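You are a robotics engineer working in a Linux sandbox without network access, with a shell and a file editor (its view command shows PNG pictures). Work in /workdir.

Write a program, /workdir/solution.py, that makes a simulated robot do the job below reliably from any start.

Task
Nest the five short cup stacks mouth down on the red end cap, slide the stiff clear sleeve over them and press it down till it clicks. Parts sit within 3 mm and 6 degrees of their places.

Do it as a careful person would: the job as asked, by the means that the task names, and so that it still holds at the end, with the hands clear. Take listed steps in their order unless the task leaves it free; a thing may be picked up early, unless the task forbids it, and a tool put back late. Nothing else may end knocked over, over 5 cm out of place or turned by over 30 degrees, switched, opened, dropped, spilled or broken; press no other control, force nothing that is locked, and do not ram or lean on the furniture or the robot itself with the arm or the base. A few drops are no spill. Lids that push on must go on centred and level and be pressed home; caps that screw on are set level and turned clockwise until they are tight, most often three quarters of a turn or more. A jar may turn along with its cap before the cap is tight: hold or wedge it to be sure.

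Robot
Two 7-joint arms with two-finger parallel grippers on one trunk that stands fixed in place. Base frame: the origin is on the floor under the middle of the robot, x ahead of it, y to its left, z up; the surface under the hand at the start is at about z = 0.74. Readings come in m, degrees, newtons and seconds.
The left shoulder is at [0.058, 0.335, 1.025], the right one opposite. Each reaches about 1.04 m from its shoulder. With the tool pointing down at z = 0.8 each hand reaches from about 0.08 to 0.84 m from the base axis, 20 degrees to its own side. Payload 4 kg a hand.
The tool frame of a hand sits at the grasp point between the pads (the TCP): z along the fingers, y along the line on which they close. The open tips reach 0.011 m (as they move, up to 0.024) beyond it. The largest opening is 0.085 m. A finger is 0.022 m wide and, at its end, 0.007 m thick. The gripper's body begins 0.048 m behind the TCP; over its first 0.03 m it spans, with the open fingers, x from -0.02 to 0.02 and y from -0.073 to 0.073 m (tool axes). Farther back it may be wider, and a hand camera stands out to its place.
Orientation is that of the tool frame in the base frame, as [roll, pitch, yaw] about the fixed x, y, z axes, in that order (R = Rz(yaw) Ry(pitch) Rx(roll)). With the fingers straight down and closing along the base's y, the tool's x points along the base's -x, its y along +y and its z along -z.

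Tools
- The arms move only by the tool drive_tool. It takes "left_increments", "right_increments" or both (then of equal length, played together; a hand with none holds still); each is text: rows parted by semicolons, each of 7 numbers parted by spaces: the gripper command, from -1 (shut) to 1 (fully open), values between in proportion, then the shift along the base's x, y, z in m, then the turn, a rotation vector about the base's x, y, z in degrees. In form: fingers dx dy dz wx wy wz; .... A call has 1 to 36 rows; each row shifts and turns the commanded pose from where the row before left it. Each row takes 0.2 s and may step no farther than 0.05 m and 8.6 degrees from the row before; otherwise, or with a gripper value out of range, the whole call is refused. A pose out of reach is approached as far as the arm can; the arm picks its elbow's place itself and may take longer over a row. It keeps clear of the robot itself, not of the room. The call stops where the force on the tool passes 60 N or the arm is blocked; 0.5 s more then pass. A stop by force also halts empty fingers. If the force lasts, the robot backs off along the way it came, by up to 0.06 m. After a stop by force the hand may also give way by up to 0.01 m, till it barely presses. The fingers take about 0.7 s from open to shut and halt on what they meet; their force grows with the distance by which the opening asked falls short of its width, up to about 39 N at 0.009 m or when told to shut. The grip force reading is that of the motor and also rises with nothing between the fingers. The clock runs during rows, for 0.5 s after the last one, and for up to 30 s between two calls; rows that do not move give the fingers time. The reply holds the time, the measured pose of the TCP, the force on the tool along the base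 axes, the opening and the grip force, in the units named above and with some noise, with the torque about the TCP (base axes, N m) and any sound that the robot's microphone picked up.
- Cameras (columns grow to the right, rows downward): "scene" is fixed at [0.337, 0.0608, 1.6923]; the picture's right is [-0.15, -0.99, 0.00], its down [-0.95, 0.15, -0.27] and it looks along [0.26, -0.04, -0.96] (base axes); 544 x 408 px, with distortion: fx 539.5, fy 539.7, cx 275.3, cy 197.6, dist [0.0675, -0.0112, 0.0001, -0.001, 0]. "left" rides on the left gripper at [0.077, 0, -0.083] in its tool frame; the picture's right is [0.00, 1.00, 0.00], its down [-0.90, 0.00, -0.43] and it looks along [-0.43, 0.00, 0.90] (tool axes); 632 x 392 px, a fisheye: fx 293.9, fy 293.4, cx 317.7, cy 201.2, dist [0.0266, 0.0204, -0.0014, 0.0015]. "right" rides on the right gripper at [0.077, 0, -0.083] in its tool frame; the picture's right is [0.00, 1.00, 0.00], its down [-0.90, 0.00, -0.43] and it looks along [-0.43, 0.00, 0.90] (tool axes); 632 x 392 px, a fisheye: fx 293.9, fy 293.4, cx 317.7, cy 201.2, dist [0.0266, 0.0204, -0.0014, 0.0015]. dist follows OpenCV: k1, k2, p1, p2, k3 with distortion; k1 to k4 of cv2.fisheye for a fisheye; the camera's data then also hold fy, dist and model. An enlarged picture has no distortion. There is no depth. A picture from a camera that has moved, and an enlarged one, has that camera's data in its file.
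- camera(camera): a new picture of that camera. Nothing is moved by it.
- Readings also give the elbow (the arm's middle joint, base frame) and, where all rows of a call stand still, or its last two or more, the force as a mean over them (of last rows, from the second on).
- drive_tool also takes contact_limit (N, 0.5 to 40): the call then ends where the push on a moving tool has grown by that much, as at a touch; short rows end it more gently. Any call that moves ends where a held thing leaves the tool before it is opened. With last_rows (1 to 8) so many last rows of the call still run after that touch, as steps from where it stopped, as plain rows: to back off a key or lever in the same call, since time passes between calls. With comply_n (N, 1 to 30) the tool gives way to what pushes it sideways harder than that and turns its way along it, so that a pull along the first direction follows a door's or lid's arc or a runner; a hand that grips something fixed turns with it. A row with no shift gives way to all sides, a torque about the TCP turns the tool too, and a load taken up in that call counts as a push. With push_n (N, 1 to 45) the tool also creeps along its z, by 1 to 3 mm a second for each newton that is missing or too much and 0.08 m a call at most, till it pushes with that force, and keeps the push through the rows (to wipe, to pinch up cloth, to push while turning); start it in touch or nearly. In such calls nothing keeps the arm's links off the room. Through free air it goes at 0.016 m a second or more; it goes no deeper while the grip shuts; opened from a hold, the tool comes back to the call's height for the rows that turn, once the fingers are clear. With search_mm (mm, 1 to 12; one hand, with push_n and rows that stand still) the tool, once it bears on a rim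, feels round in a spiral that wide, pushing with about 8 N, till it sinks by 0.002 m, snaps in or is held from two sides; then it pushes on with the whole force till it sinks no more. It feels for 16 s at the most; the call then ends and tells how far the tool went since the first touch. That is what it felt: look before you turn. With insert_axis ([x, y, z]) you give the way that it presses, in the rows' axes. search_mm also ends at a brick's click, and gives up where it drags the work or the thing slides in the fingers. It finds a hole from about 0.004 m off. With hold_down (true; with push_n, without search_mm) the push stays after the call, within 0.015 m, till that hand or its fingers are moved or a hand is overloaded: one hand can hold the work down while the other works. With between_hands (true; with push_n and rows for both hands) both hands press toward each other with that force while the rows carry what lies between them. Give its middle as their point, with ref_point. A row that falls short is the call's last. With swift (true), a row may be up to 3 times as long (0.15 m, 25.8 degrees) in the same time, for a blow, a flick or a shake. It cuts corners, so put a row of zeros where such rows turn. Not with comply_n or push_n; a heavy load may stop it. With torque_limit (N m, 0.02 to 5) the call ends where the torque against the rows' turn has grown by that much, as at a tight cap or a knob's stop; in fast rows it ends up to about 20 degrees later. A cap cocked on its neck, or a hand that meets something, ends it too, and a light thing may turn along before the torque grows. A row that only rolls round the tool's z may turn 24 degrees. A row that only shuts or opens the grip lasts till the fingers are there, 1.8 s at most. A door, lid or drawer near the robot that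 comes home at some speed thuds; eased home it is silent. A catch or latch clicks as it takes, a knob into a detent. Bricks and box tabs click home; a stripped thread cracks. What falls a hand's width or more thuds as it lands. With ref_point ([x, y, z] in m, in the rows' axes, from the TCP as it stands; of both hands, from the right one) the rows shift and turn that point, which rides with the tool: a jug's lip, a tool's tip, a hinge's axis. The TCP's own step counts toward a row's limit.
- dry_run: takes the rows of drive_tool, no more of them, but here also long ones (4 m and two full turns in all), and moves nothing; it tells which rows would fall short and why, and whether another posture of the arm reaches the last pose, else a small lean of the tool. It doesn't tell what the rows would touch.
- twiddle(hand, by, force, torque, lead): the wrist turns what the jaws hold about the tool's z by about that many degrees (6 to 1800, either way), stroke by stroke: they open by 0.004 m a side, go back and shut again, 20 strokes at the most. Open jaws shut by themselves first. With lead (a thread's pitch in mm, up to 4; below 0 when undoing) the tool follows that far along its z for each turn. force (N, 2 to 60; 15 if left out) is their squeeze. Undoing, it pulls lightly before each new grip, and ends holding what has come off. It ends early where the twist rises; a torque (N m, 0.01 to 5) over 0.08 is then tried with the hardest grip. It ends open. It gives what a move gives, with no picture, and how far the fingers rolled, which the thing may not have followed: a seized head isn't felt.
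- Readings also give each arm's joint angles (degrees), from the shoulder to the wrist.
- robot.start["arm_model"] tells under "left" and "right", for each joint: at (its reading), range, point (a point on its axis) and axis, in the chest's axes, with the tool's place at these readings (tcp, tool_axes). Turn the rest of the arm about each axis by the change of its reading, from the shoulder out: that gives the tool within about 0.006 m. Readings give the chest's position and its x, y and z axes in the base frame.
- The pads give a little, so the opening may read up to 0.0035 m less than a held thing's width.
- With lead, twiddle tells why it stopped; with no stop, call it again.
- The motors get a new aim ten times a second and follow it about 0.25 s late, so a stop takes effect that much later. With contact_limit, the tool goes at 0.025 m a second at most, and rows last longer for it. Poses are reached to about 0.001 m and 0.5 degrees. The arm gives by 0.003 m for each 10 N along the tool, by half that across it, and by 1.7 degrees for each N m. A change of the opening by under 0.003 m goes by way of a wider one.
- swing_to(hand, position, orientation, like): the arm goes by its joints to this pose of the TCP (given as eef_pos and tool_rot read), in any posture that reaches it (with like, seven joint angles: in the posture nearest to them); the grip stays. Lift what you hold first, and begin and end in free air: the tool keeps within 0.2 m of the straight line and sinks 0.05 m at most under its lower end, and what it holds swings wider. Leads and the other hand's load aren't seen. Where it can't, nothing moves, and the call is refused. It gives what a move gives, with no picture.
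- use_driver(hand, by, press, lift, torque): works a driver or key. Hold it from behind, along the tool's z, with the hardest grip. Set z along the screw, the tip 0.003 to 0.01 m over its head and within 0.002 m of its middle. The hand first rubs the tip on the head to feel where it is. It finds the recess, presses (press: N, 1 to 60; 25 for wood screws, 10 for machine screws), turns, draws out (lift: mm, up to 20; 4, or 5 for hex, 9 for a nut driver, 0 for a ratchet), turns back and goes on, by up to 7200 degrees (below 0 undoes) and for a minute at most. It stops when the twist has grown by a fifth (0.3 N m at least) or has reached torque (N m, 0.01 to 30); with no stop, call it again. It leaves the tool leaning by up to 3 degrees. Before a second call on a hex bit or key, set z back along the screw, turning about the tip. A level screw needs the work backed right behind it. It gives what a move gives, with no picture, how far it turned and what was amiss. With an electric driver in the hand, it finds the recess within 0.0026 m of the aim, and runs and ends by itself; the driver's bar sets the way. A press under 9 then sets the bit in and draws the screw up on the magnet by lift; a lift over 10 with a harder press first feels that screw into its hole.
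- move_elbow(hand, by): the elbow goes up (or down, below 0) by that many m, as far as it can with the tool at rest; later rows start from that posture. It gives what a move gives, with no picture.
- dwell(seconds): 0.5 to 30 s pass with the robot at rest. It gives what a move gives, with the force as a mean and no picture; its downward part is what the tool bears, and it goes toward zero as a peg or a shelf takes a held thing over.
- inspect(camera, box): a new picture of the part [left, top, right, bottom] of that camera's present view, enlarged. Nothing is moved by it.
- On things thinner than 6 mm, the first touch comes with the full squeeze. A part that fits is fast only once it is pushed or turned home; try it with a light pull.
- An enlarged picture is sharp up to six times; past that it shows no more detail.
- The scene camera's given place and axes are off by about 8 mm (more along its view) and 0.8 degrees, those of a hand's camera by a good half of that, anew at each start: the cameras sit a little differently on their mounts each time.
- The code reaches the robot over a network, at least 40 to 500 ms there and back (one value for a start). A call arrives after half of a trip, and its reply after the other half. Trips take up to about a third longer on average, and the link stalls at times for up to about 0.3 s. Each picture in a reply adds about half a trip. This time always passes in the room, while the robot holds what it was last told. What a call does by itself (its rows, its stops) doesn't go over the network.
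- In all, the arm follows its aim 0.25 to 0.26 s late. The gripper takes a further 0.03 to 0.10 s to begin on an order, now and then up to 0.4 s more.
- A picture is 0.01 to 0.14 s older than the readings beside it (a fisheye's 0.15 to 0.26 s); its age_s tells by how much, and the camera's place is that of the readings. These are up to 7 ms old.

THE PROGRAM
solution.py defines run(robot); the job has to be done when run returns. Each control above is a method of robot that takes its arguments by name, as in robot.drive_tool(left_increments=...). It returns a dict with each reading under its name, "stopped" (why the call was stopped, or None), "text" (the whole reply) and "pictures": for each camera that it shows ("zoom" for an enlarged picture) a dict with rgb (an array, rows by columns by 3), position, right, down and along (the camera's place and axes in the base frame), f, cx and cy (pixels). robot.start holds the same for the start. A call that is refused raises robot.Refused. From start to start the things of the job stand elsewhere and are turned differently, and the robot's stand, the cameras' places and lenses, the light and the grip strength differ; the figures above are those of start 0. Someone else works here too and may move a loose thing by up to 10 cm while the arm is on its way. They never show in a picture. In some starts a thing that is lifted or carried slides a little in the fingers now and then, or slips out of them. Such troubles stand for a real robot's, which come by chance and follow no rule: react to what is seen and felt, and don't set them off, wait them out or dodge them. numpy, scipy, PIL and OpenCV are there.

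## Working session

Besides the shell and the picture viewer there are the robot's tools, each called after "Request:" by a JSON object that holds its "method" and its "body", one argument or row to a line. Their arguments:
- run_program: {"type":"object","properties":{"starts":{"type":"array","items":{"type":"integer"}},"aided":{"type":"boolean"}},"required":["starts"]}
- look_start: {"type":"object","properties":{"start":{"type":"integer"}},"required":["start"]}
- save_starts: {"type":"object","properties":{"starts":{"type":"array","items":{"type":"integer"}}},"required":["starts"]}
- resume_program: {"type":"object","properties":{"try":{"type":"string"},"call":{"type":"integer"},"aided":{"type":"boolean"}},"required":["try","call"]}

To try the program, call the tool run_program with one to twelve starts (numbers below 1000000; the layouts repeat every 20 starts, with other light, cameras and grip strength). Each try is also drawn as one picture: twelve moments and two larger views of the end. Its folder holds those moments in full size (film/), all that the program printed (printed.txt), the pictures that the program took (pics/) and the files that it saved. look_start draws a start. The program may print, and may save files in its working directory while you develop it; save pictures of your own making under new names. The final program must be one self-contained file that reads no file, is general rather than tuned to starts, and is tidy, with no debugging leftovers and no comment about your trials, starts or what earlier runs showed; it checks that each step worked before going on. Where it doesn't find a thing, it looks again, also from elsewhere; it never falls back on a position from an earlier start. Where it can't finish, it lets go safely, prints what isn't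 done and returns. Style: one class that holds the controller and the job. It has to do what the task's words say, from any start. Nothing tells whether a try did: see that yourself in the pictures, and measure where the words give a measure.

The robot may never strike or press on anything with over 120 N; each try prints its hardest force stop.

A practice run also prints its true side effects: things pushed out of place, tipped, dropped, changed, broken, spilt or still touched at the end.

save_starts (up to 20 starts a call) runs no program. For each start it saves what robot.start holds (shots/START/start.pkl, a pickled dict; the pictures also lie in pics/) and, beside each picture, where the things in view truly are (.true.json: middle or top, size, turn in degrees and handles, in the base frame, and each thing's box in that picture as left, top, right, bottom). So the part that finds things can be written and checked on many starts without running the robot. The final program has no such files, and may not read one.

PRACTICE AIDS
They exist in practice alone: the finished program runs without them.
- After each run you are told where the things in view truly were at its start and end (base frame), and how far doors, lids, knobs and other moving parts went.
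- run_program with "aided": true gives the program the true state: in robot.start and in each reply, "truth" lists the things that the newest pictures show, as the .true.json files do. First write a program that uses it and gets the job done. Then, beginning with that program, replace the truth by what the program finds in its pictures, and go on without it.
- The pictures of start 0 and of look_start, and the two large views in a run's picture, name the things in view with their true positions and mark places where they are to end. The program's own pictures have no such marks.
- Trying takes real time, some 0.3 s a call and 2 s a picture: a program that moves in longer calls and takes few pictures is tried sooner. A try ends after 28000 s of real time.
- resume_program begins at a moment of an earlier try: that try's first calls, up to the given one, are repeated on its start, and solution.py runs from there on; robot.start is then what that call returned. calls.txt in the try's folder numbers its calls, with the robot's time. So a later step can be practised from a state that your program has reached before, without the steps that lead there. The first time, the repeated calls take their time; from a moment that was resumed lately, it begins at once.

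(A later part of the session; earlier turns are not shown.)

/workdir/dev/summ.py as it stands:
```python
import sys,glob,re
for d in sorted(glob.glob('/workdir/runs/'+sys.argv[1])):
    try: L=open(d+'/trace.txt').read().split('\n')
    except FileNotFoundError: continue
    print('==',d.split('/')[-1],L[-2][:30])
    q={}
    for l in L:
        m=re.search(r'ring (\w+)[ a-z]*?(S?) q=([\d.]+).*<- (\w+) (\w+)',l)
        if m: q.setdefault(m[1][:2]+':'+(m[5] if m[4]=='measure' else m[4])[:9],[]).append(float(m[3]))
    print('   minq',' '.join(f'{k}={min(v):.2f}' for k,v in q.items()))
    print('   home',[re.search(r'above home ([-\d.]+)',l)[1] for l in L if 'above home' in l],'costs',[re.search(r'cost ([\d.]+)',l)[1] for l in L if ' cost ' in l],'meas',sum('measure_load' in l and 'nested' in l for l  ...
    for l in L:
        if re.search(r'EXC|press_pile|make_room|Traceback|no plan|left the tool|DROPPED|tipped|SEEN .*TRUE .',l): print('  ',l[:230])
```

```bash
cd /workdir; sed -n 820,1200p dev/prog.py; cat dev/harness.py; cat dev/exp_drop.py; cat dev/build.sh
```

```text
        points = hand_points(opening)
        if self.load:
            points = np.concatenate([points, hull(self.load)])
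        cloud = np.concatenate([pose.at + points @ pose.turn.T for pose in poses])
        heights = cloud[:, 2] - self.table
        walls = read_map(self.room, cloud - np.outer(heights, [CARD_LEAN, 0, 0]))
        things = self.parts + [Part(STACK, self.seat(below), UP) for below in range(self.nested)]
        if gripped is not None:
            things = [part for part in things if apart(part.top, gripped) > 0.01]
        low = cloud[heights < OVER_PARTS]
        gaps = [distance_to(part, low).min(initial=1) for part in things + self.fixtures()]
        return min(np.maximum(walls, heights - CARD_HEIGHT).min(), *gaps)

    def best_pose(self, hand, part, grip, lean, headroom, freedom=76):
        """The roomiest and least strained way for a hand to hold a part and to rise from there.

        The hand turns no further than freedom from the attitude that suits its arm best.
        """
        at = part.top - grip.depth * part.axis
        azimuth = bearing(at - shoulder(hand))
        side = unit(np.cross(UP, part.axis) + 1e-6 * heading(azimuth + 90))
        frame = np.stack([np.cross(side, part.axis), side, part.axis], axis=1)
        floor = self.table + 0.0035 + length(FLANGE) * (apart(at, self.cap) < 0.12)
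        best = Choice(np.inf, Pose(at, attitude(azimuth, 35)))
        easiest, points = best.pose.turn, np.vstack([hand_points(grip.wide), hand_points(grip.tight)])
        for spin in range(-180, 180, 15):
            turn = frame @ attitude(spin, lean)
            swing = angle_between(easiest, turn)
            if swing > freedom or turn[2, 2] > -0.5:
                continue
            back = max(0, floor - at[2] - (points @ turn[2]).min()) / -turn[2, 2]
            pose = drawn_back(Pose(at, turn), back)
            strain = stretch(hand, no_lower(raised(pose, headroom), self.table + OVER_PARTS))
            if strain < 1 and back < tip_length(grip.tight) - 0.007:
                gap = self.clearance([pose], grip.wide, at)
                cost = ((swing / 45) ** 2 + 2 * ramp(strain, 0.88, 1) + 6 * ramp(gap, 0.025, 0) ** 2
                        + 300 * back)
                if gap > LEAST_GAP and cost < best.cost:
                    best = Choice(cost, pose)
        return best

    def plans(self, part, goals, grips, freedom=76):
        """The ways to take a part to any of the goals, best first."""
        plans = []
        others, self.parts = self.parts, [other for other in self.parts if other is not part]
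        for hand, grip in product(SIDES, grips):
            for lean in grip.leans:
                pick = self.best_pose(hand, part, grip, lean, 0.07, freedom)
                cost = (pick.cost + abs(abs(lean) - grip.leans[0]) / 10 + 0.2 * (hand != self.hand)
                        + 8 * max(0, -SIDES[hand] * part.top[1]))
                for goal in goals if cost < np.inf else ():
                    headroom = length(part.shape) + 0.01 if apart(goal.top, self.cap) < 0.01 else 0.07
                    place = self.best_pose(hand, goal, grip, lean, headroom, freedom)
                    plans.append(Plan(cost + place.cost, hand, grip, part, pick.pose, goal, place.pose))
        self.parts = others
        return sorted((plan for plan in plans if plan.cost < np.inf), key=lambda plan: plan.cost)

    def plan_next_part(self):
        """How to fit a stack that stands near the cap, or at last the sleeve; None if none can be."""
        if self.nested < STACKS:
            goal = Part(STACK, self.seat(self.nested), UP)
        else:
            goal = Part(SLEEVE, self.cap + (length(SLEEVE) - SEAT_DEPTH) * UP, UP)
        parts = [part for part in self.parts if part.shape is goal.shape]
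        if not parts:
            raise RuntimeError(f"a {goal.shape.name} is missing")
        for part in sorted(filter(stands, parts), key=lambda part: apart(part.top, self.cap)):
            for plan in self.plans(part, [goal], [TOP_GRIPS[part.shape]]):
                return plan
        return None

    def plan_rearranging(self, part):
        """How to stand a part on a free place, or else to lay it with its mouth away from the robot."""
        shape, grip = part.shape, TOP_GRIPS[part.shape]
        if stands(part):
            options = [([UP], [grip])]
        else:
            options = [([UP], [grip._replace(leans=RIGHTING_LEANS)]),
                       ([axis for axis in lying_axes(shape, 10) if axis[0] < 0],
                        [grip._replace(leans=TURNING_LEANS), MOUTH_GRIPS[shape]])]
        for axes, grips in options:
            goals = self.free_places(shape, axes, [0.15, 0.2, 0.25], 0.035)
            goals.sort(key=lambda goal: apart(goal.top, part.top) + goal.top[0])
            plans = self.plans(part, goals[:6 * len(axes)], grips, 76 if stands(part) else 140)
            for plan in filter(self.can_follow, plans[:15]):
                return plan
        return None

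    def can_follow(self, plan):
        """Ask the robot whether the joints of an arm allow all the turns of a plan."""
        height = self.table + OVER_PARTS
        path = [self.pose_of(plan.hand), no_lower(plan.pick, height), plan.pick,
                raised(plan.pick, 0.07), raised(plan.place, 0.05), plan.place,
                no_lower(plan.place, height)]
        rows = self.rows_for(plan.hand, [step_between(*leg) for leg in zip(path, path[1:])])
        return "fall short" not in self.robot.dry_run(**rows)["text"]

    def free_places(self, shape, axes, distances, margin):
        """The ways for a part to rest clear of everything, at some distances from the cap."""
        places = []
        for axis, distance, direction in product(axes, distances, compass(20)):
            place = resting(shape, at_height(self.cap, self.table) + distance * direction, axis)
            points = hull(place)
            gaps = [distance_to(other, points) for other in self.parts + self.fixtures()]
            if np.min([*gaps, read_map(self.room, points), points[:, 0] - self.front - 0.01]) > margin:
                places.append(place)
        return places

    # ---- Looking ----

    def find_cap(self):
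        for (x, y), hand in product(((0.55, 0.1), (0.62, 0.0), (0.5, 0.25), (0.66, 0.2)), SIDES):
            self.use(hand)
            self.move(Pose(np.array([x, SIDES[hand] * y, self.table + OVER_CARDS]), attitude(0, 30)))
            share, cap = self.find(CAP.ring, spot_cap(self.sight()), UP, 0.02, 0.02)
            if share > 0.6:
                return cap
        raise RuntimeError("the end cap is nowhere to be seen")

    def calibrate(self, cap):
        """Find how each camera sits on its mount, and the cap's place, from many looks at the cap."""
        def misfit(unknowns):
            errors = dict(zip(SIDES, unknowns[3:].reshape(2, 6)))
            misses = []
            for hand, turn, origin, ray in looks:
                shift, twist = errors[hand].reshape(2, 3) @ turn.T
                miss = origin + shift + turned(ray, twist) - unknowns[:3]
                misses.append((miss - 0.6 * (miss @ unit(ray)) * unit(ray)) / 0.0004)
            return np.concatenate([*misses, unknowns[3:] / np.tile(np.repeat([0.01, 1], 3), 2)])

        looks = []
        for hand in sorted(SIDES, key=lambda hand: hand != self.hand):
            self.use(hand)
            looks += self.looks_at_cap(cap)
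        fit = least_squares(misfit, np.r_[cap, np.zeros(12)], loss="soft_l1", x_scale="jac")
        self.mount_errors = dict(zip(SIDES, fit.x[3:].reshape(2, 6)))
        self.cap = self.pile = fit.x[:3]
        self.table = self.cap[2] - length(CAP)

    def looks_at_cap(self, cap):
        """Measure the cap from several sides: the tool's attitude, the camera's place and the ray."""
        looks = []
        for swing, lean, back, aside, height in CAP_LOOKS:
            azimuth = bearing(cap - shoulder(self.hand)) + swing * SIDES[self.hand]
            at = cap - back * heading(azimuth) + aside * SIDES[self.hand] * heading(azimuth + 90)
            pose = Pose(at_height(at, self.table + height), attitude(azimuth, lean))
            if stretch(self.hand, pose) < 1 and len(looks) < 7:
                self.move(pose)
                view = self.zoom(cap, 0.055)
                share, middle = find_ring(view, CAP.ring, cap, UP, 0.02, 0.02)
                if share > 0.75:
                    looks.append((self.hand, self.pose.turn, view.origin, middle - view.origin))
        if len(looks) < 4:
            raise RuntimeError(f"the {self.hand} camera has too few clear looks at the cap")
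        return looks

    def survey(self):
        """Find the loose parts and the room round them; look again unless all of them stand."""
        sights, cells = [], map_points(self.table)
        wanted = {STACK: STACKS - self.nested, SLEEVE: 1}
        for further, wider in ((0, 1), (0.06, 0.6)):
            for hand in sorted(SIDES, key=lambda hand: hand != self.hand):
                self.use(hand)
                for ahead, aside, lean in STATIONS:
                    at = self.cap + [ahead + further, SIDES[hand] * aside * wider, 0]
                    self.travel(Pose(at_height(at, self.table + OVER_CARDS), attitude(0, lean)))
                    sights.append(self.sight())
            bare = bare_table(sights, cells)
            near = (distance_transform_edt(~bare) * MAP_CELL < 0.045) & (apart(cells, self.cap) > 0.05)
            found = (find_parts(sights, STACK, cells[near & ~bare], wanted[STACK])
                     + find_parts(sights, SLEEVE, cells[near], wanted[SLEEVE]))
            self.parts = choose_parts(found, wanted)
            self.room, self.front = free_room(bare, cells, self.parts + self.fixtures())
            if sum(map(stands, self.parts)) == sum(wanted.values()):
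                return

    def check_parts(self):
        """Make sure that no part in view has left its place."""
        sight = self.sight()
        for part in filter(stands, self.parts):
            ring = part.shape.ring
            edge = part.top + SPOKES @ across(part.axis) * (ring.inner + ring.outer) / 2
            if sample(sight.blue, project(sight.view, edge)).mean() > 0.6:
                raise RuntimeError(f"a {part.shape.name} is no longer where it was")

    def measure(self, part, held=False):
        """The part with its top where the camera sees it now.

        The palm shades half of a held part's ring, so its height is then taken as it is given.
        """
        squeeze = self.pose.turn[:, 1] if held and part.shape is STACK else None
        rise = 0 if held else 0.009
        share, top = self.find(part.shape.ring, part.top, part.axis, 0.012, rise, squeeze)
        if share < RING_SEEN:
            raise RuntimeError(f"the {part.shape.name} is not where it should be")
        return part._replace(top=top)

    def measure_load(self):
        """See how the load sits in the fingers; the sleeve's mouth shows through its clear top."""
        part, share = in_base(self.load, self.pose), 0
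        if part.shape is SLEEVE:
            guess = part.top - SLEEVE_MOUTH.depth * part.axis
            share, rim = self.find(SLEEVE_MOUTH, guess, part.axis, 0.018, 0.012)
        if share > RING_SEEN:
            slid = part._replace(top=part.top + ((rim - guess) @ part.axis) * part.axis)
            top = self.measure(slid, held=True).top
            self.load = in_tool(Part(SLEEVE, top, unit(top - rim)), self.pose)
        else:
            self.load = in_tool(self.measure(part, held=True), self.pose)

    def inspect_pile(self, turn=None):
        """Look down on the cap to see what is on it, and tamp a stack that has not gone home."""
        for may_tamp in (True, False):
            self.look_at_pile(turn)
            if self.sleeved or self.pile[2] < self.cap[2] + 0.02:
                count = STACKS * self.sleeved
                break
            level = 1 + (self.pile[2] - self.seat(0)[2]) / PITCH
            count = min(round(level), STACKS)
            if not may_tamp or (count <= self.nested and abs(level - count) * PITCH < 0.004):
                break
            self.press_pile(5)
        self.nested = count

    def look_at_pile(self, turn):
        """Measure the uppermost ring on the cap: the sleeve's, a stack's or the cap's own."""
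        top = self.seat(self.nested - 1)
        at = at_height(self.cap, max(self.table + OVER_PARTS, top[2] + 0.07))
        if turn is None:
            turn = attitude(bearing(at - shoulder(self.hand)), 36)
        self.opening = max(self.opening, TOP_GRIPS[STACK].wide)
        self.travel(Pose(at, turn), at[2])
        guesses = [(STACK, self.seat(below) + 0.008 * UP) for below in range(STACKS)]
        guesses.sort(key=lambda guess: abs(guess[1][2] - top[2]))
        guesses.insert(len(guesses) * bool(self.nested), (CAP, self.cap))
        if self.nested == STACKS and not self.parts:
            guesses.insert(0, (SLEEVE, self.cap + (length(SLEEVE) - SEAT_DEPTH + 0.008) * UP))
        for shape, guess in guesses:
            view = self.zoom(guess, shape.ring.outer + 0.022)
            share, middle = find_ring(view, shape.ring, guess, UP, 0.01, 0.016)
            if share > 0.6:
                self.pile, self.sleeved = middle, shape is SLEEVE
                return
        raise RuntimeError("the top of the pile cannot be made out")

    def find(self, ring, centre, axis, reach, rise, squeeze=None):
        view = self.zoom(centre, ring.outer + reach + 0.006)
        return find_ring(view, ring, centre, axis, reach, rise, squeeze)

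    def sight(self):
        view = self.corrected(self.robot.camera(camera=self.hand)["pictures"][self.hand])
        seen = unhidden(view, self.pose, self.opening)
        if self.hand not in self.table_colours:
            self.table_colours[self.hand] = table_colour(view, seen)
        return sight_of(view, seen, self.table_colours[self.hand])

    def zoom(self, centre, radius):
        """An enlarged picture of what lies within radius of a point."""
        first, then = self.first_views[self.hand]
        moved = self.pose.turn @ then.turn.T
        wide = first._replace(origin=self.pose.at + moved @ (first.origin - then.at),
                              axes=first.axes @ moved.T)
        last_pixel = np.array(first.rgb.shape[1::-1]) - 1
        half = radius * wide.focal[0] / np.linalg.norm(centre - wide.origin)
        half = int(np.clip(half, 40, last_pixel.min() // 2))
        middle = np.clip(project(wide, centre), half, last_pixel - half).astype(int)
        box = np.r_[middle - half, middle + half].tolist()
        return self.corrected(self.robot.inspect(camera=self.hand, box=box)["pictures"]["zoom"])

    def corrected(self, picture):
        """A picture's view with the error of the camera's mount taken out."""
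        view = view_of(picture)
        shift, twist = self.mount_errors[self.hand].reshape(2, 3) @ self.pose.turn.T
        return view._replace(origin=view.origin + shift, axes=turned(view.axes.T, twist).T)

    # ---- Moving ----

    def pose_of(self, hand):
        turn = Rotation.from_euler("xyz", self.readings[hand + "_tool_rot"], degrees=True)
        return Pose(np.array(self.readings[hand + "_eef_pos"]), turn.as_matrix())

    @property
    def pose(self):
        return self.pose_of(self.hand)

    def wound_up(self, degrees):
        """Whether a rolling joint of the arm is further than this from the middle of its range."""
        return np.abs(self.readings[self.hand + "_joint angles"][::2]).max() > degrees

    def use(self, hand):
        if hand != self.hand or self.wound_up(110):
            self.park()
        self.hand = hand

    def park(self):
        """Take the hand aside, and there swing the arm to a posture with room at every joint."""
        self.opening = FULL_OPENING
        at = np.array([0.43, 0.47 * SIDES[self.hand], self.table + OVER_CARDS + 0.01])
        rest = attitude(0, 3)
        try:
            turn = rest if angle_between(rest, self.pose.turn) < 160 else self.pose.turn
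            self.travel(Pose(at, turn), self.table + OVER_PARTS)
        except RuntimeError:
            if self.readings["stopped"] or self.pose.at[2] < self.table + OVER_PARTS - 0.01:
                raise
        if self.wound_up(45):
            angles = Rotation.from_matrix(rest).as_euler("xyz", degrees=True)
            self.readings = self.robot.swing_to(hand=self.hand, position=at.tolist(),
                                                orientation=angles.tolist(), like=REST_POSTURE)

    def travel(self, goal, lowest=0.0):
        """Go to a pose by the lowest path that is clear, straight or round a corner."""
        start = self.pose
        if self.room is not None:
            for pose in self.route(start, goal, max(lowest, min(start.at[2], goal.at[2]))):
                if np.linalg.norm(pose.at - self.pose.at) > 0.004 < np.linalg.norm(pose.at - goal.at):
                    self.move(pose)
        self.move(goal)

    def route(self, start, goal, lowest):
        """The lowest path within reach that is clear, or else the clearest."""
        turn = between(start, goal, 0.5).turn
        corners = [Pose(np.array([first.at[0], second.at[1], 0]), turn)
                   for first, second in ((start, goal), (goal, start))]
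        ways = [(start, goal), *((start, corner, goal) for corner in corners)]
        best_gap, best_path = -1, [no_lower(pose, lowest) for pose in ways[0]]
        for height, stops in product(np.arange(lowest, lowest + 0.25, 0.02), ways):
            path = [no_lower(pose, height) for pose in stops]
            poses = sweep(path)
            if max(stretch(self.hand, pose) for pose in poses) < 1.01:
                gap = self.clearance(poses, self.opening)
                if gap > 0.012:
                    return path
                if gap > best_gap + 0.002 or best_gap < 0.001:
                    best_gap, best_path = gap, path
        if self.load and 0 <= best_gap < 0.001:
            raise RuntimeError(f"there is no clear way for the {self.load.shape.name}")
        return best_path

    def settle(self, goal):
        """Trim the hand's pose until it is right to within a millimetre."""
        for _ in range(3):
            if np.linalg.norm(goal.at - self.pose.at) > 0.001:
                self.move(goal, pace=0.005)

    def move(self, goal, pace=None, **options):
        """Go straight to a pose, and make sure that the hand got there."""
        for _ in range(2):
            stopped = self.shift(goal, pace or (0.025 if self.load else 0.04), **options)
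            if stopped:
                raise RuntimeError(f"the {self.hand} hand was stopped: {stopped}")
            miss = np.linalg.norm(goal.at - self.pose.at)
            if miss < 0.005 and angle_between(self.pose.turn, goal.turn) < 3:
                return
        raise RuntimeError(f"the {self.hand} hand fell short of its goal")

    def shift(self, goal, pace, **options):
        """Drive toward a pose in rows no longer than pace. Gives the reason if it was stopped."""
        step = step_between(self.pose, goal)
        count = int(max(np.linalg.norm(step[:3]) / pace, np.linalg.norm(step[3:]) / 7)) + 1
        return self.drive([step / count] * count + [np.zeros(6)], **options)

    def set_opening(self, width):
        self.opening = width
        self.drive([np.zeros(6)] * 4)

    def rows_for(self, hand, steps):
        """The argument of a call that takes a hand through some steps."""
        fingers = 2 * self.opening / FULL_OPENING - 1
        rows = (" ".join(f"{value:.5f}" for value in (fingers, *step)) for step in steps)
        return {hand + "_increments": "; ".join(rows)}

    def drive(self, steps, **options):
        for first in range(0, len(steps), 36):
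            rows = self.rows_for(self.hand, steps[first:first + 36])
            self.readings = self.robot.drive_tool(**rows, **options)
            self.listen()
            stopped = self.readings["stopped"]
            if stopped and "left the tool" in stopped and self.load:
                name, self.load = self.load.shape.name, None
                raise RuntimeError(f"the {name} slipped out of the fingers")


# ======== development harness (not part of the final program) ========
import pickle as _pickle, time as _time, traceback as _tb, sys as _sys
np.set_printoptions(precision=1, suppress=True, linewidth=200)
_T = open('trace.txt', 'w'); _LOG = []; _RINGS = []; _STATE = {'truth': {}, 'n': 0, 't': 0}
def _w(*a): print(f"[{_STATE['n']:3d} {_STATE['t']:5.1f}]", *a, file=_T); _T.flush()
def _pack(o):
    o = dict(o)
    if o.get('pictures'):
        o['pictures'] = {k: dict(p, rgb=cv2.imencode('.png', p['rgb'], [16, 1])[1]) for k, p in o['pictures'].items()}
    return o
class _Robot:
    def __init__(s, r): s.r = r; s.start = r.start; s.Refused = r.Refused; _LOG.append(('start', {}, _pack(r.start))); s._tr(r.start)
    def _tr(s, o):
        if o.get('pictures') and o.get('truth') is not None: 
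            _STATE['truth'] = o['truth']
            _STATE.setdefault('all', {}).update({tuple(np.round(t['centre'], 2)): t for t in o['truth'] if 'five' in t['name'] or 'clear' in t['name']})
    def __getattr__(s, name):
        def call(**kw):
            _STATE['n'] += 1
            o = getattr(s.r, name)(**kw); _LOG.append((name, kw, _pack(o))); s._tr(o)
            _STATE['t'] = o.get('time', _STATE['t'])
            if name == 'drive_tool' and (o['stopped'] or o.get('heard')):
                h = 'left' if 'left_increments' in kw else 'right'
                _w('   !', o.get('heard'), (o['stopped'] or '')[:70], o[h + '_eef_pos'], o[h + '_ft_force'])
            if name == 'dry_run': _w('   dry', o['text'][:140])
            if name == 'swing_to': _w('   swing', kw['hand'], o[kw['hand'] + '_joint angles'], o['stopped'])
            return o
        return call
def _near(p, names):
    best = None
    for t in _STATE['truth'] or []:
        if any(n in t['name'] for n in names):
            top = np.array([*t['centre'][:2], t['foot_top_z'][1]])
            if best is None or np.linalg.norm(top - p) < np.linalg.norm(best[0] - p): best = (top, t['tilt'])
    return '' if best is None else f'err {(p - best[0]) * 1e3} tilt {best[1]}'
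_fr = find_ring
def find_ring(view, ring, centre, axis, reach, rise, squeeze=None):
    q, m = _fr(view, ring, centre, axis, reach, rise, squeeze)
    name = {STACK.ring: 'five', SLEEVE.ring: 'clear', CAP.ring: 'end cap'}.get(ring, 'mouth')
    _w(f'   ring {name:7s}{"S" if squeeze is not None else " "} q={q:.2f} d={(m - centre) * 1e3}', _near(m, [name]), '<-', _sys._getframe(2).f_code.co_name, _sys._getframe(3).f_code.co_name)
    tops = [(np.array([*t['centre'][:2], t['foot_top_z'][1]]), t['tilt']) for t in _STATE['truth'] or [] if (name if name != 'mouth' else 'clear') in t['name']]
    _RINGS.append(dict(n=_STATE['n'], view=tuple(view._replace(rgb=None)), name=name, centre=centre, axis=axis, reach=reach, rise=rise, squeeze=squeeze, q=q, m=m,
                       true=min(tops, key=lambda t: np.linalg.norm(t[0] - m), default=None), by=_sys._getframe(2).f_code.co_name + '/' + _sys._getframe(3).f_code.co_name))
    return q, m
_po = polish
def polish(sights, part):
    s, p = _po(sights, part); _w(f'   cand {p.shape.name} {s:.2f} {np.round(p.top * 1e3)} {p.axis}'); return s, p
def _wrap(name, after=None):
    f = getattr(CupSleever, name, None)
    if f is None: return
    def g(self, *a, **k):
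        _w(name, self.hand, 'nested', self.nested)
        try: r = f(self, *a, **k)
        except Exception as e:
            if not getattr(e, '_seen', 0): _w('   EXC', repr(e)); e._seen = 1
            raise
        if after: _w('  ', after(self, r, *a))
        return r
    setattr(CupSleever, name, g)
def _pl(s, p, *a):
    if p is not None and not (stands(p.part) and stands(p.goal)): _w('   tipped', p.part.axis * 10, '->', p.goal.top * 1e3, p.goal.axis * 10, 'grip', p.grip.depth, 'z', p.pick.turn[:, 2] * 10, p.place.turn[:, 2] * 10, 'x', p.pick.turn[:, 0] * 10, p.place.turn[:, 0] * 10)
    if p is None: return 'no plan'
    return f"plan {p.hand} cost {p.cost:.1f} top {p.part.top * 1e3} az {bearing(p.pick.turn[:, 2]):.0f}/{bearing(p.place.turn[:, 2]):.0f} lean {np.degrees(np.arccos(-p.pick.turn[2, 2])):.0f}"
def _gr(s, r, *a): return f"width {s.readings[s.hand + '_grip_width']} force {s.readings[s.hand + '_grasp_force']} joints {s.readings[s.hand + '_joint angles']}"
_wrap('calibrate', lambda s, r, *a: f"cap {s.cap * 1e3} " + ' '.join(f'{e[:3] * 1e3} {np.round(e[3:] * 10)}' for e in s.mount_errors.values()))
_wrap('plan_next_part', _pl); _wrap('plan_rearranging', _pl); _wrap('pick', _gr)
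_wrap('feel_way_down', lambda s, r, home, *a: f"{r} above home {(in_base(s.load, s.pose).top[2] - home) * 1e3:.1f} " + _gr(s, r))
_wrap('inspect_pile', lambda s, r, *a: f"nested {s.nested} sleeved {s.sleeved} pile-cap {(s.pile - s.cap) * 1e3}")
_wrap('measure_load', lambda s, r, *a: f"axis {in_base(s.load, s.pose).axis * 57.3}")
_wrap('survey', lambda s, r, *a: 'SEEN ' + ' '.join(f"{p.shape.name[0]}{np.round(middle_of(p) * 1e3).astype(int)}@{bearing(p.axis):.0f}/{p.axis[2]:.1f}" for p in s.parts if not stands(p)) + f' n={len(s.parts)} TRUE ' + ' '.join(f"{t['name'][0]}{t['centre']}/{t['tilt']}" for t in _STATE['all'].values() if t['tilt'] > 2))
_sv = CupSleever.survey
def _survey(self):
    _STATE['all'] = {}; return _sv(self)
CupSleever.survey = _survey
for _n in ('bring_over_pile', 'put_down', 'press_pile', 'rearrange', 'back_off', 'work'): _wrap(_n)
def run(robot):
    t = _time.process_time()
    try:
        c = CupSleever(_Robot(robot)); c.run()
    except Exception:
        _w(_tb.format_exc()); print('CRASH', _tb.format_exc()[-300:])
    _w('cpu', _time.process_time() - t)
    _pickle.dump(_LOG, open('log.pkl', 'wb')); _pickle.dump(_RINGS, open('rings.pkl', 'wb'))

import random as _random
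_tv = CupSleever.travel; _DROPS = {'n': 0, 'done': set()}
def _travel(self, goal, lowest=0.0):
    if self.load and lowest > 0 and _sys._getframe(1).f_code.co_name == 'bring_over_pile':
        rnd = _random.Random(int(self.robot.start['left_eef_pos'][0] * 1e4) * 10 + self.nested)
        if self.nested not in _DROPS['done'] and rnd.random() < PDROP[self.nested]:
            _DROPS['done'].add(self.nested)
            for pose in self.route(self.pose, goal, lowest)[:-1]: self.move(pose)
            step = step_between(self.pose, goal); n = int(max(np.linalg.norm(step[:3]) / 0.025, np.linalg.norm(step[3:]) / 7)) + 1
            k = rnd.randrange(1, n + 1); f = lambda w: 2 * w / FULL_OPENING - 1
            rows = [(f(self.opening if i < k else self.grip.wide), *(step / n * (i < n))) for i in range(n + 2)]
            self.readings = self.robot.drive_tool(**{self.hand + '_increments': '; '.join(' '.join(f'{v:.5f}' for v in r) for r in rows)})
            _w('   DROPPED', self.load.shape.name, 'row', k, 'of', n, 'on', self.nested); self.opening = self.grip.wide; self.load = None
            raise RuntimeError('dropped on purpose')
    return _tv(self, goal, lowest)
CupSleever.travel = _travel
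PDROP = [0.5] * 6
#!/bin/sh
cd /workdir/dev
if [ "$1" = final ]; then cp prog.py ../solution.py; else cat prog.py harness.py > ../solution.py; fi
python3 -c "import ast;ast.parse(open('/workdir/solution.py').read())" && wc -l ../solution.py
```

```bash
cd /workdir; sed -n 1200,1215p dev/prog.py; ls runs | tail -12; python3 dev/summ.py '013*' | cut -c1-260 | head -90
```

```text
                raise RuntimeError(f"the {name} slipped out of the fingers")
            if stopped:
                return stopped
        return None

    def listen(self):
        """Note the click of the sleeve in its cap."""
        if self.nested == STACKS and "snap" in str(self.readings.get("heard")):
            self.clicked = True


def run(robot):
    CupSleever(robot).run()
011_start5
011_start8
012_start11
012_start13
012_start16
012_start2
012_start3
012_start5
013_start0
013_start1
013_start5
013_start9
== 013_start0 [923 2192.7] cpu 740.060335437
   minq en:find_cap=0.94 en:calibrate=0.90 fi:straddle=0.70 fi:pick=0.67 en:inspect_p=1.00 fi:measure_l=0.56 fi:inspect_p=0.74
   home ['7.1', '23.4', '7.4'] costs ['0.9', '1.3', '0.0', '0.0', '0.0', '7.9', '0.0', '0.0', '6.3', '7.9', '7.9', '7.9', '7.9', '7.9', '7.9', '7.9', '7.9', '7.9', '7.9', '7.9', '7.9', '7.9', '7.9'] meas 3
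   [ 66 121.8]    DROPPED cup stack row 1 of 5 on 0
   [ 66 121.8]    EXC RuntimeError('dropped on purpose')
   [101 182.7]    SEEN c[751  17 761]@104/-0.1 n=6 TRUE f[0.751, 0.014, 0.763]/99
   [140 257.9]    DROPPED cup stack row 1 of 5 on 1
   [140 257.9]    EXC RuntimeError('dropped on purpose')
   [174 319.9]    SEEN c[570  80 761]@164/-0.1 c[752  16 761]@104/-0.1 n=5 TRUE f[0.57, 0.079, 0.763]/98 f[0.751, 0.014, 0.763]/99
   [215 402.9]    DROPPED cup stack row 1 of 5 on 2
   [215 402.9]    EXC RuntimeError('dropped on purpose')
   [248 460.1]    SEEN c[675 139 761]@112/-0.1 c[570  80 761]@166/-0.1 c[752  16 761]@104/-0.1 n=4 TRUE f[0.57, 0.079, 0.763]/98 f[0.675, 0.138, 0.763]/99 f[0.751, 0.014, 0.763]/99
   [248 460.1]    no plan
   [249 481.1]    no plan
   [250 481.1]    tipped [-9.6  2.4 -1.3] -> [522.6 187.  805.4] [ 0.  0. 10.] grip 0.017 z [ 8.  -2.  -5.7] [-1.4  6.5 -7.4] x [ 5.5 -1.4  8.2] [ 1.6 -7.3 -6.7]
   [294 564.3]    SEEN c[675 139 761]@112/-0.1 c[751  17 761]@104/-0.1 n=4 TRUE f[0.675, 0.138, 0.763]/99 f[0.751, 0.014, 0.763]/99
   [298 587.7]    EXC RuntimeError('a cup stack is no longer where it was')
   [330 643.7]    SEEN c[676 139 761]@112/-0.1 c[751  16 761]@104/-0.1 n=4 TRUE f[0.675, 0.138, 0.763]/99 f[0.751, 0.014, 0.763]/99
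   [357 703.4]    no plan
   [358 707.7]    no plan
   [359 707.7]    tipped [-3.8  9.2 -1.3] -> [521.3  92.5 757. ] [-8.   5.8 -1.3] grip 0.017 z [ 0.5 -1.2 -9.9] [ 1.  -0.7 -9.9] x [ 3.8 -9.2  1.3] [ 8.  -5.8  1.3]
   [401 785.6]    SEEN c[550  73 761]@144/-0.1 c[751  16 761]@104/-0.1 n=3 TRUE f[0.55, 0.072, 0.763]/98 f[0.751, 0.014, 0.763]/99
   [401 785.6]    no plan
   [402 809.7]    no plan
   [403 809.7]    tipped [-8.   5.8 -1.3] -> [522.6 187.  805.4] [ 0.  0. 10.] grip 0.017 z [ 6.6 -4.8 -5.7] [-1.4  6.5 -7.4] x [ 4.6 -3.4  8.2] [ 1.6 -7.3 -6.7]
   [406 818.4]    EXC RuntimeError('the left hand fell short of its goal')
   [441 881.1]    SEEN c[550  73 761]@143/-0.1 c[751  17 761]@104/-0.1 n=3 TRUE f[0.55, 0.072, 0.763]/98 f[0.751, 0.014, 0.763]/99
   [441 881.1]    no plan
   [442 905.1]    no plan
   [443 905.1]    tipped [-7.9  5.9 -1.3] -> [522.6 187.  805.4] [ 0.  0. 10.] grip 0.017 z [ 6.6 -4.9 -5.7] [-1.4  6.5 -7.4] x [ 4.6 -3.4  8.2] [ 1.6 -7.3 -6.7]
   [446 914.7]    EXC RuntimeError('the left hand fell short of its goal')
   [479 974.0]    SEEN c[551  73 761]@145/-0.1 c[751  16 761]@104/-0.1 n=3 TRUE f[0.55, 0.072, 0.763]/98 f[0.751, 0.014, 0.763]/99
   [479 974.0]    no plan
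   [481 997.6]    no plan
   [482 997.6]    tipped [-8.2  5.7 -1.3] -> [522.6 187.  805.4] [ 0.  0. 10.] grip 0.017 z [ 6.7 -4.7 -5.7] [-1.4  6.5 -7.4] x [ 4.7 -3.3  8.2] [ 1.6 -7.3 -6.7]
   [485 1007.1]    EXC RuntimeError('the left hand fell short of its goal')
   [518 1077.7]    SEEN c[551  74 761]@144/-0.1 c[751  17 761]@104/-0.1 n=3 TRUE f[0.55, 0.072, 0.763]/98 f[0.751, 0.014, 0.763]/99
   [518 1077.7]    no plan
   [519 1111.6]    no plan
   [520 1111.6]    tipped [-8.   5.8 -1.3] -> [522.6 187.  805.4] [ 0.  0. 10.] grip 0.017 z [ 6.6 -4.8 -5.7] [-1.4  6.5 -7.4] x [ 4.6 -3.4  8.2] [ 1.6 -7.3 -6.7]
   [523 1122.6]    EXC RuntimeError('the left hand fell short of its goal')
   [556 1190.2]    SEEN c[551  73 761]@144/-0.1 c[751  17 761]@104/-0.1 n=3 TRUE f[0.55, 0.072, 0.763]/98 f[0.751, 0.014, 0.763]/99
   [556 1190.2]    no plan
   [557 1225.0]    no plan
   [558 1225.0]    tipped [-8.   5.8 -1.3] -> [522.6 187.  805.4] [ 0.  0. 10.] grip 0.017 z [ 6.6 -4.8 -5.7] [-1.4  6.5 -7.4] x [ 4.6 -3.4  8.2] [ 1.6 -7.3 -6.7]
   [561 1235.3]    EXC RuntimeError('the left hand fell short of its goal')
   [596 1305.0]    SEEN c[550  73 761]@144/-0.1 c[751  16 761]@104/-0.1 n=3 TRUE f[0.55, 0.072, 0.763]/98 f[0.751, 0.014, 0.763]/99
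   [596 1305.0]    no plan
   [598 1340.8]    no plan
   [599 1340.8]    tipped [-8.   5.8 -1.3] -> [522.6 187.  805.4] [ 0.  0. 10.] grip 0.017 z [ 6.6 -4.8 -5.7] [-1.4  6.5 -7.4] x [ 4.6 -3.4  8.2] [ 1.6 -7.3 -6.7]
   [603 1352.2]    EXC RuntimeError('the left hand fell short of its goal')
   [637 1422.9]    SEEN c[550  73 761]@144/-0.1 c[751  17 761]@104/-0.1 n=3 TRUE f[0.55, 0.072, 0.763]/98 f[0.751, 0.014, 0.763]/99
   [637 1422.9]    no plan
   [639 1449.7]    no plan
   [640 1449.7]    tipped [-8.   5.8 -1.3] -> [522.6 187.  805.4] [ 0.  0. 10.] grip 0.017 z [ 6.6 -4.8 -5.7] [-1.4  6.5 -7.4] x [ 4.6 -3.4  8.2] [ 1.6 -7.3 -6.7]
   [643 1459.0]    EXC RuntimeError('the left hand fell short of its goal')
   [675 1516.6]    SEEN c[550  73 761]@145/-0.1 c[751  17 761]@104/-0.1 n=3 TRUE f[0.55, 0.072, 0.763]/98 f[0.751, 0.014, 0.763]/99
   [675 1516.6]    no plan
   [676 1550.5]    no plan
   [677 1550.5]    tipped [-8.2  5.7 -1.3] -> [522.6 187.  805.4] [ 0.  0. 10.] grip 0.017 z [ 6.7 -4.7 -5.7] [-1.4  6.5 -7.4] x [ 4.7 -3.3  8.2] [ 1.6 -7.3 -6.7]
   [680 1560.4]    EXC RuntimeError('the left hand fell short of its goal')
   [713 1626.9]    SEEN c[550  73 761]@145/-0.1 c[751  17 761]@104/-0.1 n=3 TRUE f[0.55, 0.072, 0.763]/98 f[0.751, 0.014, 0.763]/99
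   [713 1626.9]    no plan
   [715 1661.9]    no plan
   [716 1661.9]    tipped [-8.2  5.7 -1.3] -> [522.6 187.  805.4] [ 0.  0. 10.] grip 0.017 z [ 6.7 -4.7 -5.7] [-1.4  6.5 -7.4] x [ 4.7 -3.3  8.2] [ 1.6 -7.3 -6.7]
   [719 1671.7]    EXC RuntimeError('the left hand fell short of its goal')
   [752 1740.6]    SEEN c[550  73 761]@145/-0.1 c[751  17 761]@104/-0.1 n=3 TRUE f[0.55, 0.072, 0.763]/98 f[0.751, 0.014, 0.763]/99
   [752 1740.6]    no plan
   [753 1773.4]    no plan
   [754 1773.4]    tipped [-8.2  5.7 -1.3] -> [522.6 187.  805.4] [ 0.  0. 10.] grip 0.017 z [ 6.7 -4.7 -5.7] [-1.4  6.5 -7.4] x [ 4.7 -3.3  8.2] [ 1.6 -7.3 -6.7]
   [757 1783.4]    EXC RuntimeError('the left hand fell short of its goal')
   [791 1848.5]    SEEN c[550  73 761]@144/-0.1 c[751  17 761]@104/-0.1 n=3 TRUE f[0.55, 0.072, 0.763]/98 f[0.751, 0.014, 0.763]/99
   [791 1848.5]    no plan
   [793 1883.5]    no plan
   [794 1883.5]    tipped [-8.   5.8 -1.3] -> [522.6 187.  805.4] [ 0.  0. 10.] grip 0.017 z [ 6.6 -4.8 -5.7] [-1.4  6.5 -7.4] x [ 4.6 -3.4  8.2] [ 1.6 -7.3 -6.7]
   [797 1893.8]    EXC RuntimeError('the left hand fell short of its goal')
   [831 1955.5]    SEEN c[550  73 761]@144/-0.1 c[751  17 761]@104/-0.1 n=3 TRUE f[0.55, 0.072, 0.763]/98 f[0.751, 0.014, 0.763]/99
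   [831 1955.5]    no plan
   [833 1977.8]    no plan
   [834 1977.8]    tipped [-8.   5.8 -1.3] -> [522.6 187.  805.4] [ 0.  0. 10.] grip 0.017 z [ 6.6 -4.8 -5.7] [-1.4  6.5 -7.4] x [ 4.6 -3.4  8.2] [ 1.6 -7.3 -6.7]
   [837 1986.8]    EXC RuntimeError('the left hand fell short of its goal')
   [872 2056.0]    SEEN c[550  73 761]@144/-0.1 c[751  17 761]@104/-0.1 n=3 TRUE f[0.55, 0.072, 0.763]/98 f[0.751, 0.014, 0.763]/99
   [872 2056.0]    no plan
   [873 2077.5]    no plan
   [874 2077.5]    tipped [-8.   5.8 -1.3] -> [522.6 187.  805.4] [ 0.  0. 10.] grip 0.017 z [ 6.6 -4.8 -5.7] [-1.4  6.5 -7.4] x [ 4.6 -3.4  8.2] [ 1.6 -7.3 -6.7]
   [877 2087.0]    EXC RuntimeError('the left hand fell short of its goal')
   [911 2148.7]    SEEN c[550  73 761]@144/-0.1 c[751  17 761]@104/-0.1 n=3 TRUE f[0.55, 0.072, 0.763]/98 f[0.751, 0.014, 0.763]/99
   [911 2148.7]    no plan
   [912 2170.6]    no plan
   [913 2170.6]    tipped [-8.   5.8 -1.3] -> [522.6 187.  805.4] [ 0.  0. 10.] grip 0.017 z [ 6.6 -4.8 -5.7] [-1.4  6.5 -7.4] x [ 4.6 -3.4  8.2] [ 1.6 -7.3 -6.7]
```

```bash
cd /workdir; cat dev/summ.py dev/calls.py dev/surv.py dev/replay.py dev/t7.py dev/t8.py dev/t9.py dev/mont.py
```

```text
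import sys,glob,re
for d in sorted(glob.glob('/workdir/runs/'+sys.argv[1])):
    try: L=open(d+'/trace.txt').read().split('\n')
    except FileNotFoundError: continue
    print('==',d.split('/')[-1],L[-2][:30])
    q={}
    for l in L:
        m=re.search(r'ring (\w+)[ a-z]*?(S?) q=([\d.]+).*<- (\w+) (\w+)',l)
        if m: q.setdefault(m[1][:2]+':'+(m[5] if m[4]=='measure' else m[4])[:9],[]).append(float(m[3]))
    print('   minq',' '.join(f'{k}={min(v):.2f}' for k,v in q.items()))
    print('   home',[re.search(r'above home ([-\d.]+)',l)[1] for l in L if 'above home' in l],'costs',[re.search(r'cost ([\d.]+)',l)[1] for l in L if ' cost ' in l],'meas',sum('measure_load' in l and 'nested' in l for l in L))
    for l in L:
        if re.search(r'EXC|press_pile|make_room|Traceback|no plan|left the tool|DROPPED|tipped|SEEN .*TRUE .',l): print('  ',l[:230])
import sys,pickle,glob,numpy as np
d=glob.glob('/workdir/runs/'+sys.argv[1])[0]; log=pickle.load(open(d+'/log.pkl','rb'))
for i in range(int(sys.argv[2]),min(int(sys.argv[3])+1,len(log))):
    n,k,o=log[i]
    if n in('drive_tool','start','swing_to'):
        h='left' if 'left_increments' in k or n=='start' or k.get('hand')=='left' else 'right'
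        r=np.array([[float(x) for x in row.split()] for row in k[h+'_increments'].split(';')]) if n=='drive_tool' else np.zeros((1,7))
        print(i,h[0],len(r),np.round(r[:,1:4].sum(0)*1e3).astype(int),np.round(r[:,4:].sum(0)).astype(int),'->',o[h+'_eef_pos'],np.round(o[h+'_tool_rot']).astype(int),np.round(o[h+'_joint angles']).astype(int),'w',o[h+'_grip_width'],o[h+'_grasp_force'],o.get('heard') or '',(o['stopped'] or '')[-40:], o['text'][:150].replace('\n','|') if not o['text'].startswith('time') and not o['stopped'] else '')
    else: print(i,n,[ (t['name'][:4],t['centre'],t['tilt']) for t in o.get('truth',[]) if ('five' in t['name'] or 'clear' in t['name']) and t['tilt']>0])
"""surveys(pattern): yields (name, call, sights, cap, truth) from logged runs"""
import pickle,glob,re,numpy as np
from prog import *
from replay import unpack
def surveys(pattern,last=False):
    for d in sorted(glob.glob('/workdir/runs/'+pattern)):
        try: T=open(d+'/trace.txt').read(); log=pickle.load(open(d+'/log.pkl','rb'))
        except FileNotFoundError: continue
        m=re.search(r' cap (\[.*)',T)
        if not m: continue
        v=[np.array(x.split(),float) for x in re.findall(r'\[([^\]]*)\]',m[1])]
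        cap=v[0]/1e3; err={'left':np.r_[v[1]/1e3,v[2]/10],'right':np.r_[v[3]/1e3,v[4]/10]}
        starts=[int(x) for x in re.findall(r'\[ *(\d+) +[\d.]+\] survey',T)]
        tc={}
        for n0 in starts[-1:] if last else starts:
            sights=[]; truth={}
            for i,(n,k,o) in enumerate(log):
                if 'left_eef_pos' in o: rd=o
                if i<=n0 or n!='camera': continue
                h=k['camera']; P=Pose(np.array(rd[h+'_eef_pos']),Rotation.from_euler('xyz',rd[h+'_tool_rot'],degrees=True).as_matrix())
                if abs(P.at[2]-1.06)>0.008 or len(sights)==6: break
                view=view_of(unpack(o)['pictures'][h]); sh,tw=err[h].reshape(2,3)@P.turn.T
                view=view._replace(origin=view.origin+sh,axes=turned(view.axes.T,tw).T)
                seen=unhidden(view,P,round(rd[h+'_grip_width'],3)); tc.setdefault(h,table_colour(view,seen)); sights.append(sight_of(view,seen,tc[h]))
                for t in o.get('truth',[]):
                    if 'five' in t['name'] or 'clear' in t['name']: truth[tuple(np.round(t['centre'],2))]=t
            if len(sights)==6: yield d.split('/')[-1],n0,sights,cap,list(truth.values())
"""python3 replay.py RUNDIR [solution]: feeds the logged replies to a solution; writes into RUNDIR/replay"""
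import sys,pickle,os,cv2,numpy as np
def unpack(o):
    o=dict(o)
    if o.get('pictures'): o['pictures']={k:dict(p,rgb=cv2.imdecode(p['rgb'],1)) for k,p in o['pictures'].items()}
    return o
class Fake:
    class Refused(Exception): pass
    def __init__(s,log): s.log=log; s.i=0; s.start=unpack(log[0][2])
    def __getattr__(s,name):
        def call(**kw):
            s.i+=1; n,k,o=s.log[s.i]
            assert n==name,(s.i,n,name)
            return unpack(o)
        return call
if __name__=='__main__':
    d=os.path.abspath(sys.argv[1]); log=pickle.load(open(d+'/log.pkl','rb')); src=open(sys.argv[2] if len(sys.argv)>2 else '/workdir/solution.py').read()
    os.makedirs(d+'/replay',exist_ok=True); os.chdir(d+'/replay'); g={'__name__':'x'}; exec(src,g); g['run'](Fake(log))
import pickle
from surv import *
S=[x for p in ('011_start8','012*') for x in surveys(p,last=True)]+[x for x in surveys('009_start107')][1:2]
S+=[x for p in ('008*','009*') for x in list(surveys(p))[:2] if x[0]!='009_start107']
print([(x[0],x[1]) for x in S])
pickle.dump([(n,c,[tuple(s._replace(view=tuple(s.view))) for s in si],cap,t) for n,c,si,cap,t in S],open('/tmp/surv.pkl','wb'))
from mont import mont
ims=[]
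for n,c,si,cap,t in S[:6]:
    x=si[5] if n!='011_start8' else si[4]
    lc=log_colours(x.view,0.7); 
    ims+=[x.view.rgb,(np.dstack([x.blue,x.pale,np.maximum(x.red,0.4*(1-x.seen))])*255).astype(np.uint8)]
mont(ims,4,470,'a.png')
import pickle,time,sys
from prog import *
import prog
np.set_printoptions(precision=2,suppress=True,linewidth=200)
S=pickle.load(open('/tmp/surv.pkl','rb'))
C=[]
po=prog.polish
def pp(s,p):
    r=po(s,p); C.append(r); return r
prog.polish=pp
for a in sys.argv[3:]: setattr(prog,a.split("=")[0],float(a.split("=")[1]))
kind=lambda p:'S' if p.axis[2]>.9 else 'I' if p.axis[2]<-.9 else 'L'
for n,c,si,cap,T in S[int(sys.argv[1]):int(sys.argv[2])]:
    sights=[Sight(View(*s[0]),*s[1:]) for s in si]
    T=[t for t in T if apart(t['centre'],cap)>0.03 and t['centre'][2]>0.7]
    cells=map_points(cap[2]-0.025); t=time.time(); C.clear()
    bare=bare_table(sights,cells); near=(distance_transform_edt(~bare)*MAP_CELL<0.045)&(apart(cells,cap)>0.05)
    parts=find_parts(sights,STACK,cells[near&~bare],sum('five' in t['name'] for t in T))+find_parts(sights,SLEEVE,cells[near],1)
    print(n,c,'%.1fs'%(time.time()-t),len(parts),'of',len(T)); used=set()
    for t in T:
        sh=STACK if 'five' in t['name'] else SLEEVE
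        cs=[(s,p) for s,p in C if p.shape is sh and apart(middle_of(p),t['centre'])<0.035]; used|={id(p) for s,p in cs}
        got=[p for p in parts if p.shape is sh and apart(middle_of(p),t['centre'])<0.035]
        print('  ',t['name'][:4],t['tilt'],' '.join(f'{kind(p)}{s:.2f}' for s,p in sorted(cs,key=lambda e:-e[0])),'|',[(kind(p),round(apart(middle_of(p),t['centre'])*1e3),round(bearing(p.axis))) for p in got])
    print('   false',' '.join(f'{p.shape.name[0]}{kind(p)}{s:.2f}' for s,p in sorted(C,key=lambda e:-e[0]) if id(p) not in used)[:70])
import pickle,sys
from prog import *
from mont import mont
S=pickle.load(open('/tmp/surv.pkl','rb'))
ims=[]
def crop(s,part,k=6,h=38):
    c=project(s.view,middle_of(part)).astype(int)
    im=np.dstack([s.view.rgb[...,2],s.view.rgb[...,1],s.view.rgb[...,0]]).astype(float); im[...,0]=np.minimum(255,im[...,0]+120*s.blue); im[...,2]*=0.5+0.5*s.seen
    im=np.pad(im,((100,100),(100,100),(0,0))); x,y=np.clip(c,-50,[680,440])+100
    cr=cv2.resize(im[y-h:y+h,x-h:x+h].astype(np.uint8),None,fx=k,fy=k,interpolation=0)
    p=(project(s.view,surface(*part,part.shape.depths))-[x-100-h,y-100-h]+0.5)*k
    cv2.polylines(cr,[cv2.convexHull(p.astype(np.int32))],True,(0,0,255),1); return cr
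for idx,j in ((8,4),(11,3)):
    n,c,si,cap,T=S[idx]; sights=[Sight(View(*s[0]),*s[1:]) for s in si]
    t=[t for t in T if 'five' in t['name']][j]; part=Part(STACK,np.array([*t['centre'][:2],0.807]),UP)
    ims+=[crop(s,part) for s in sights]
n,c,si,cap,T=S[5]; sights=[Sight(View(*s[0]),*s[1:]) for s in si]
ax=heading(-90); ims+=[crop(s,Part(SLEEVE,np.array([.552,-.155,.7685])+0.079*ax,ax),3,76) for s in sights]
mont(ims,6,310,'a.png')
import cv2,glob,numpy as np,sys
def mont(ims,cols,w,out):
    ims=[cv2.imread(x) if isinstance(x,str) else x for x in ims]
    ims=[cv2.resize(i,(w,int(i.shape[0]*w/i.shape[1])),interpolation=cv2.INTER_AREA) for i in ims]
    H=max(i.shape[0] for i in ims)
    ims=[np.pad(i,((0,H-i.shape[0]),(0,0),(0,0))) for i in ims]
    while len(ims)%cols: ims.append(ims[0]*0)
    cv2.imwrite(out,np.vstack([np.hstack(ims[i:i+cols]) for i in range(0,len(ims),cols)]))
if __name__=='__main__':
    mont(sys.argv[3:],int(sys.argv[1]),int(sys.argv[2]),'/workdir/dev/a.png')
```

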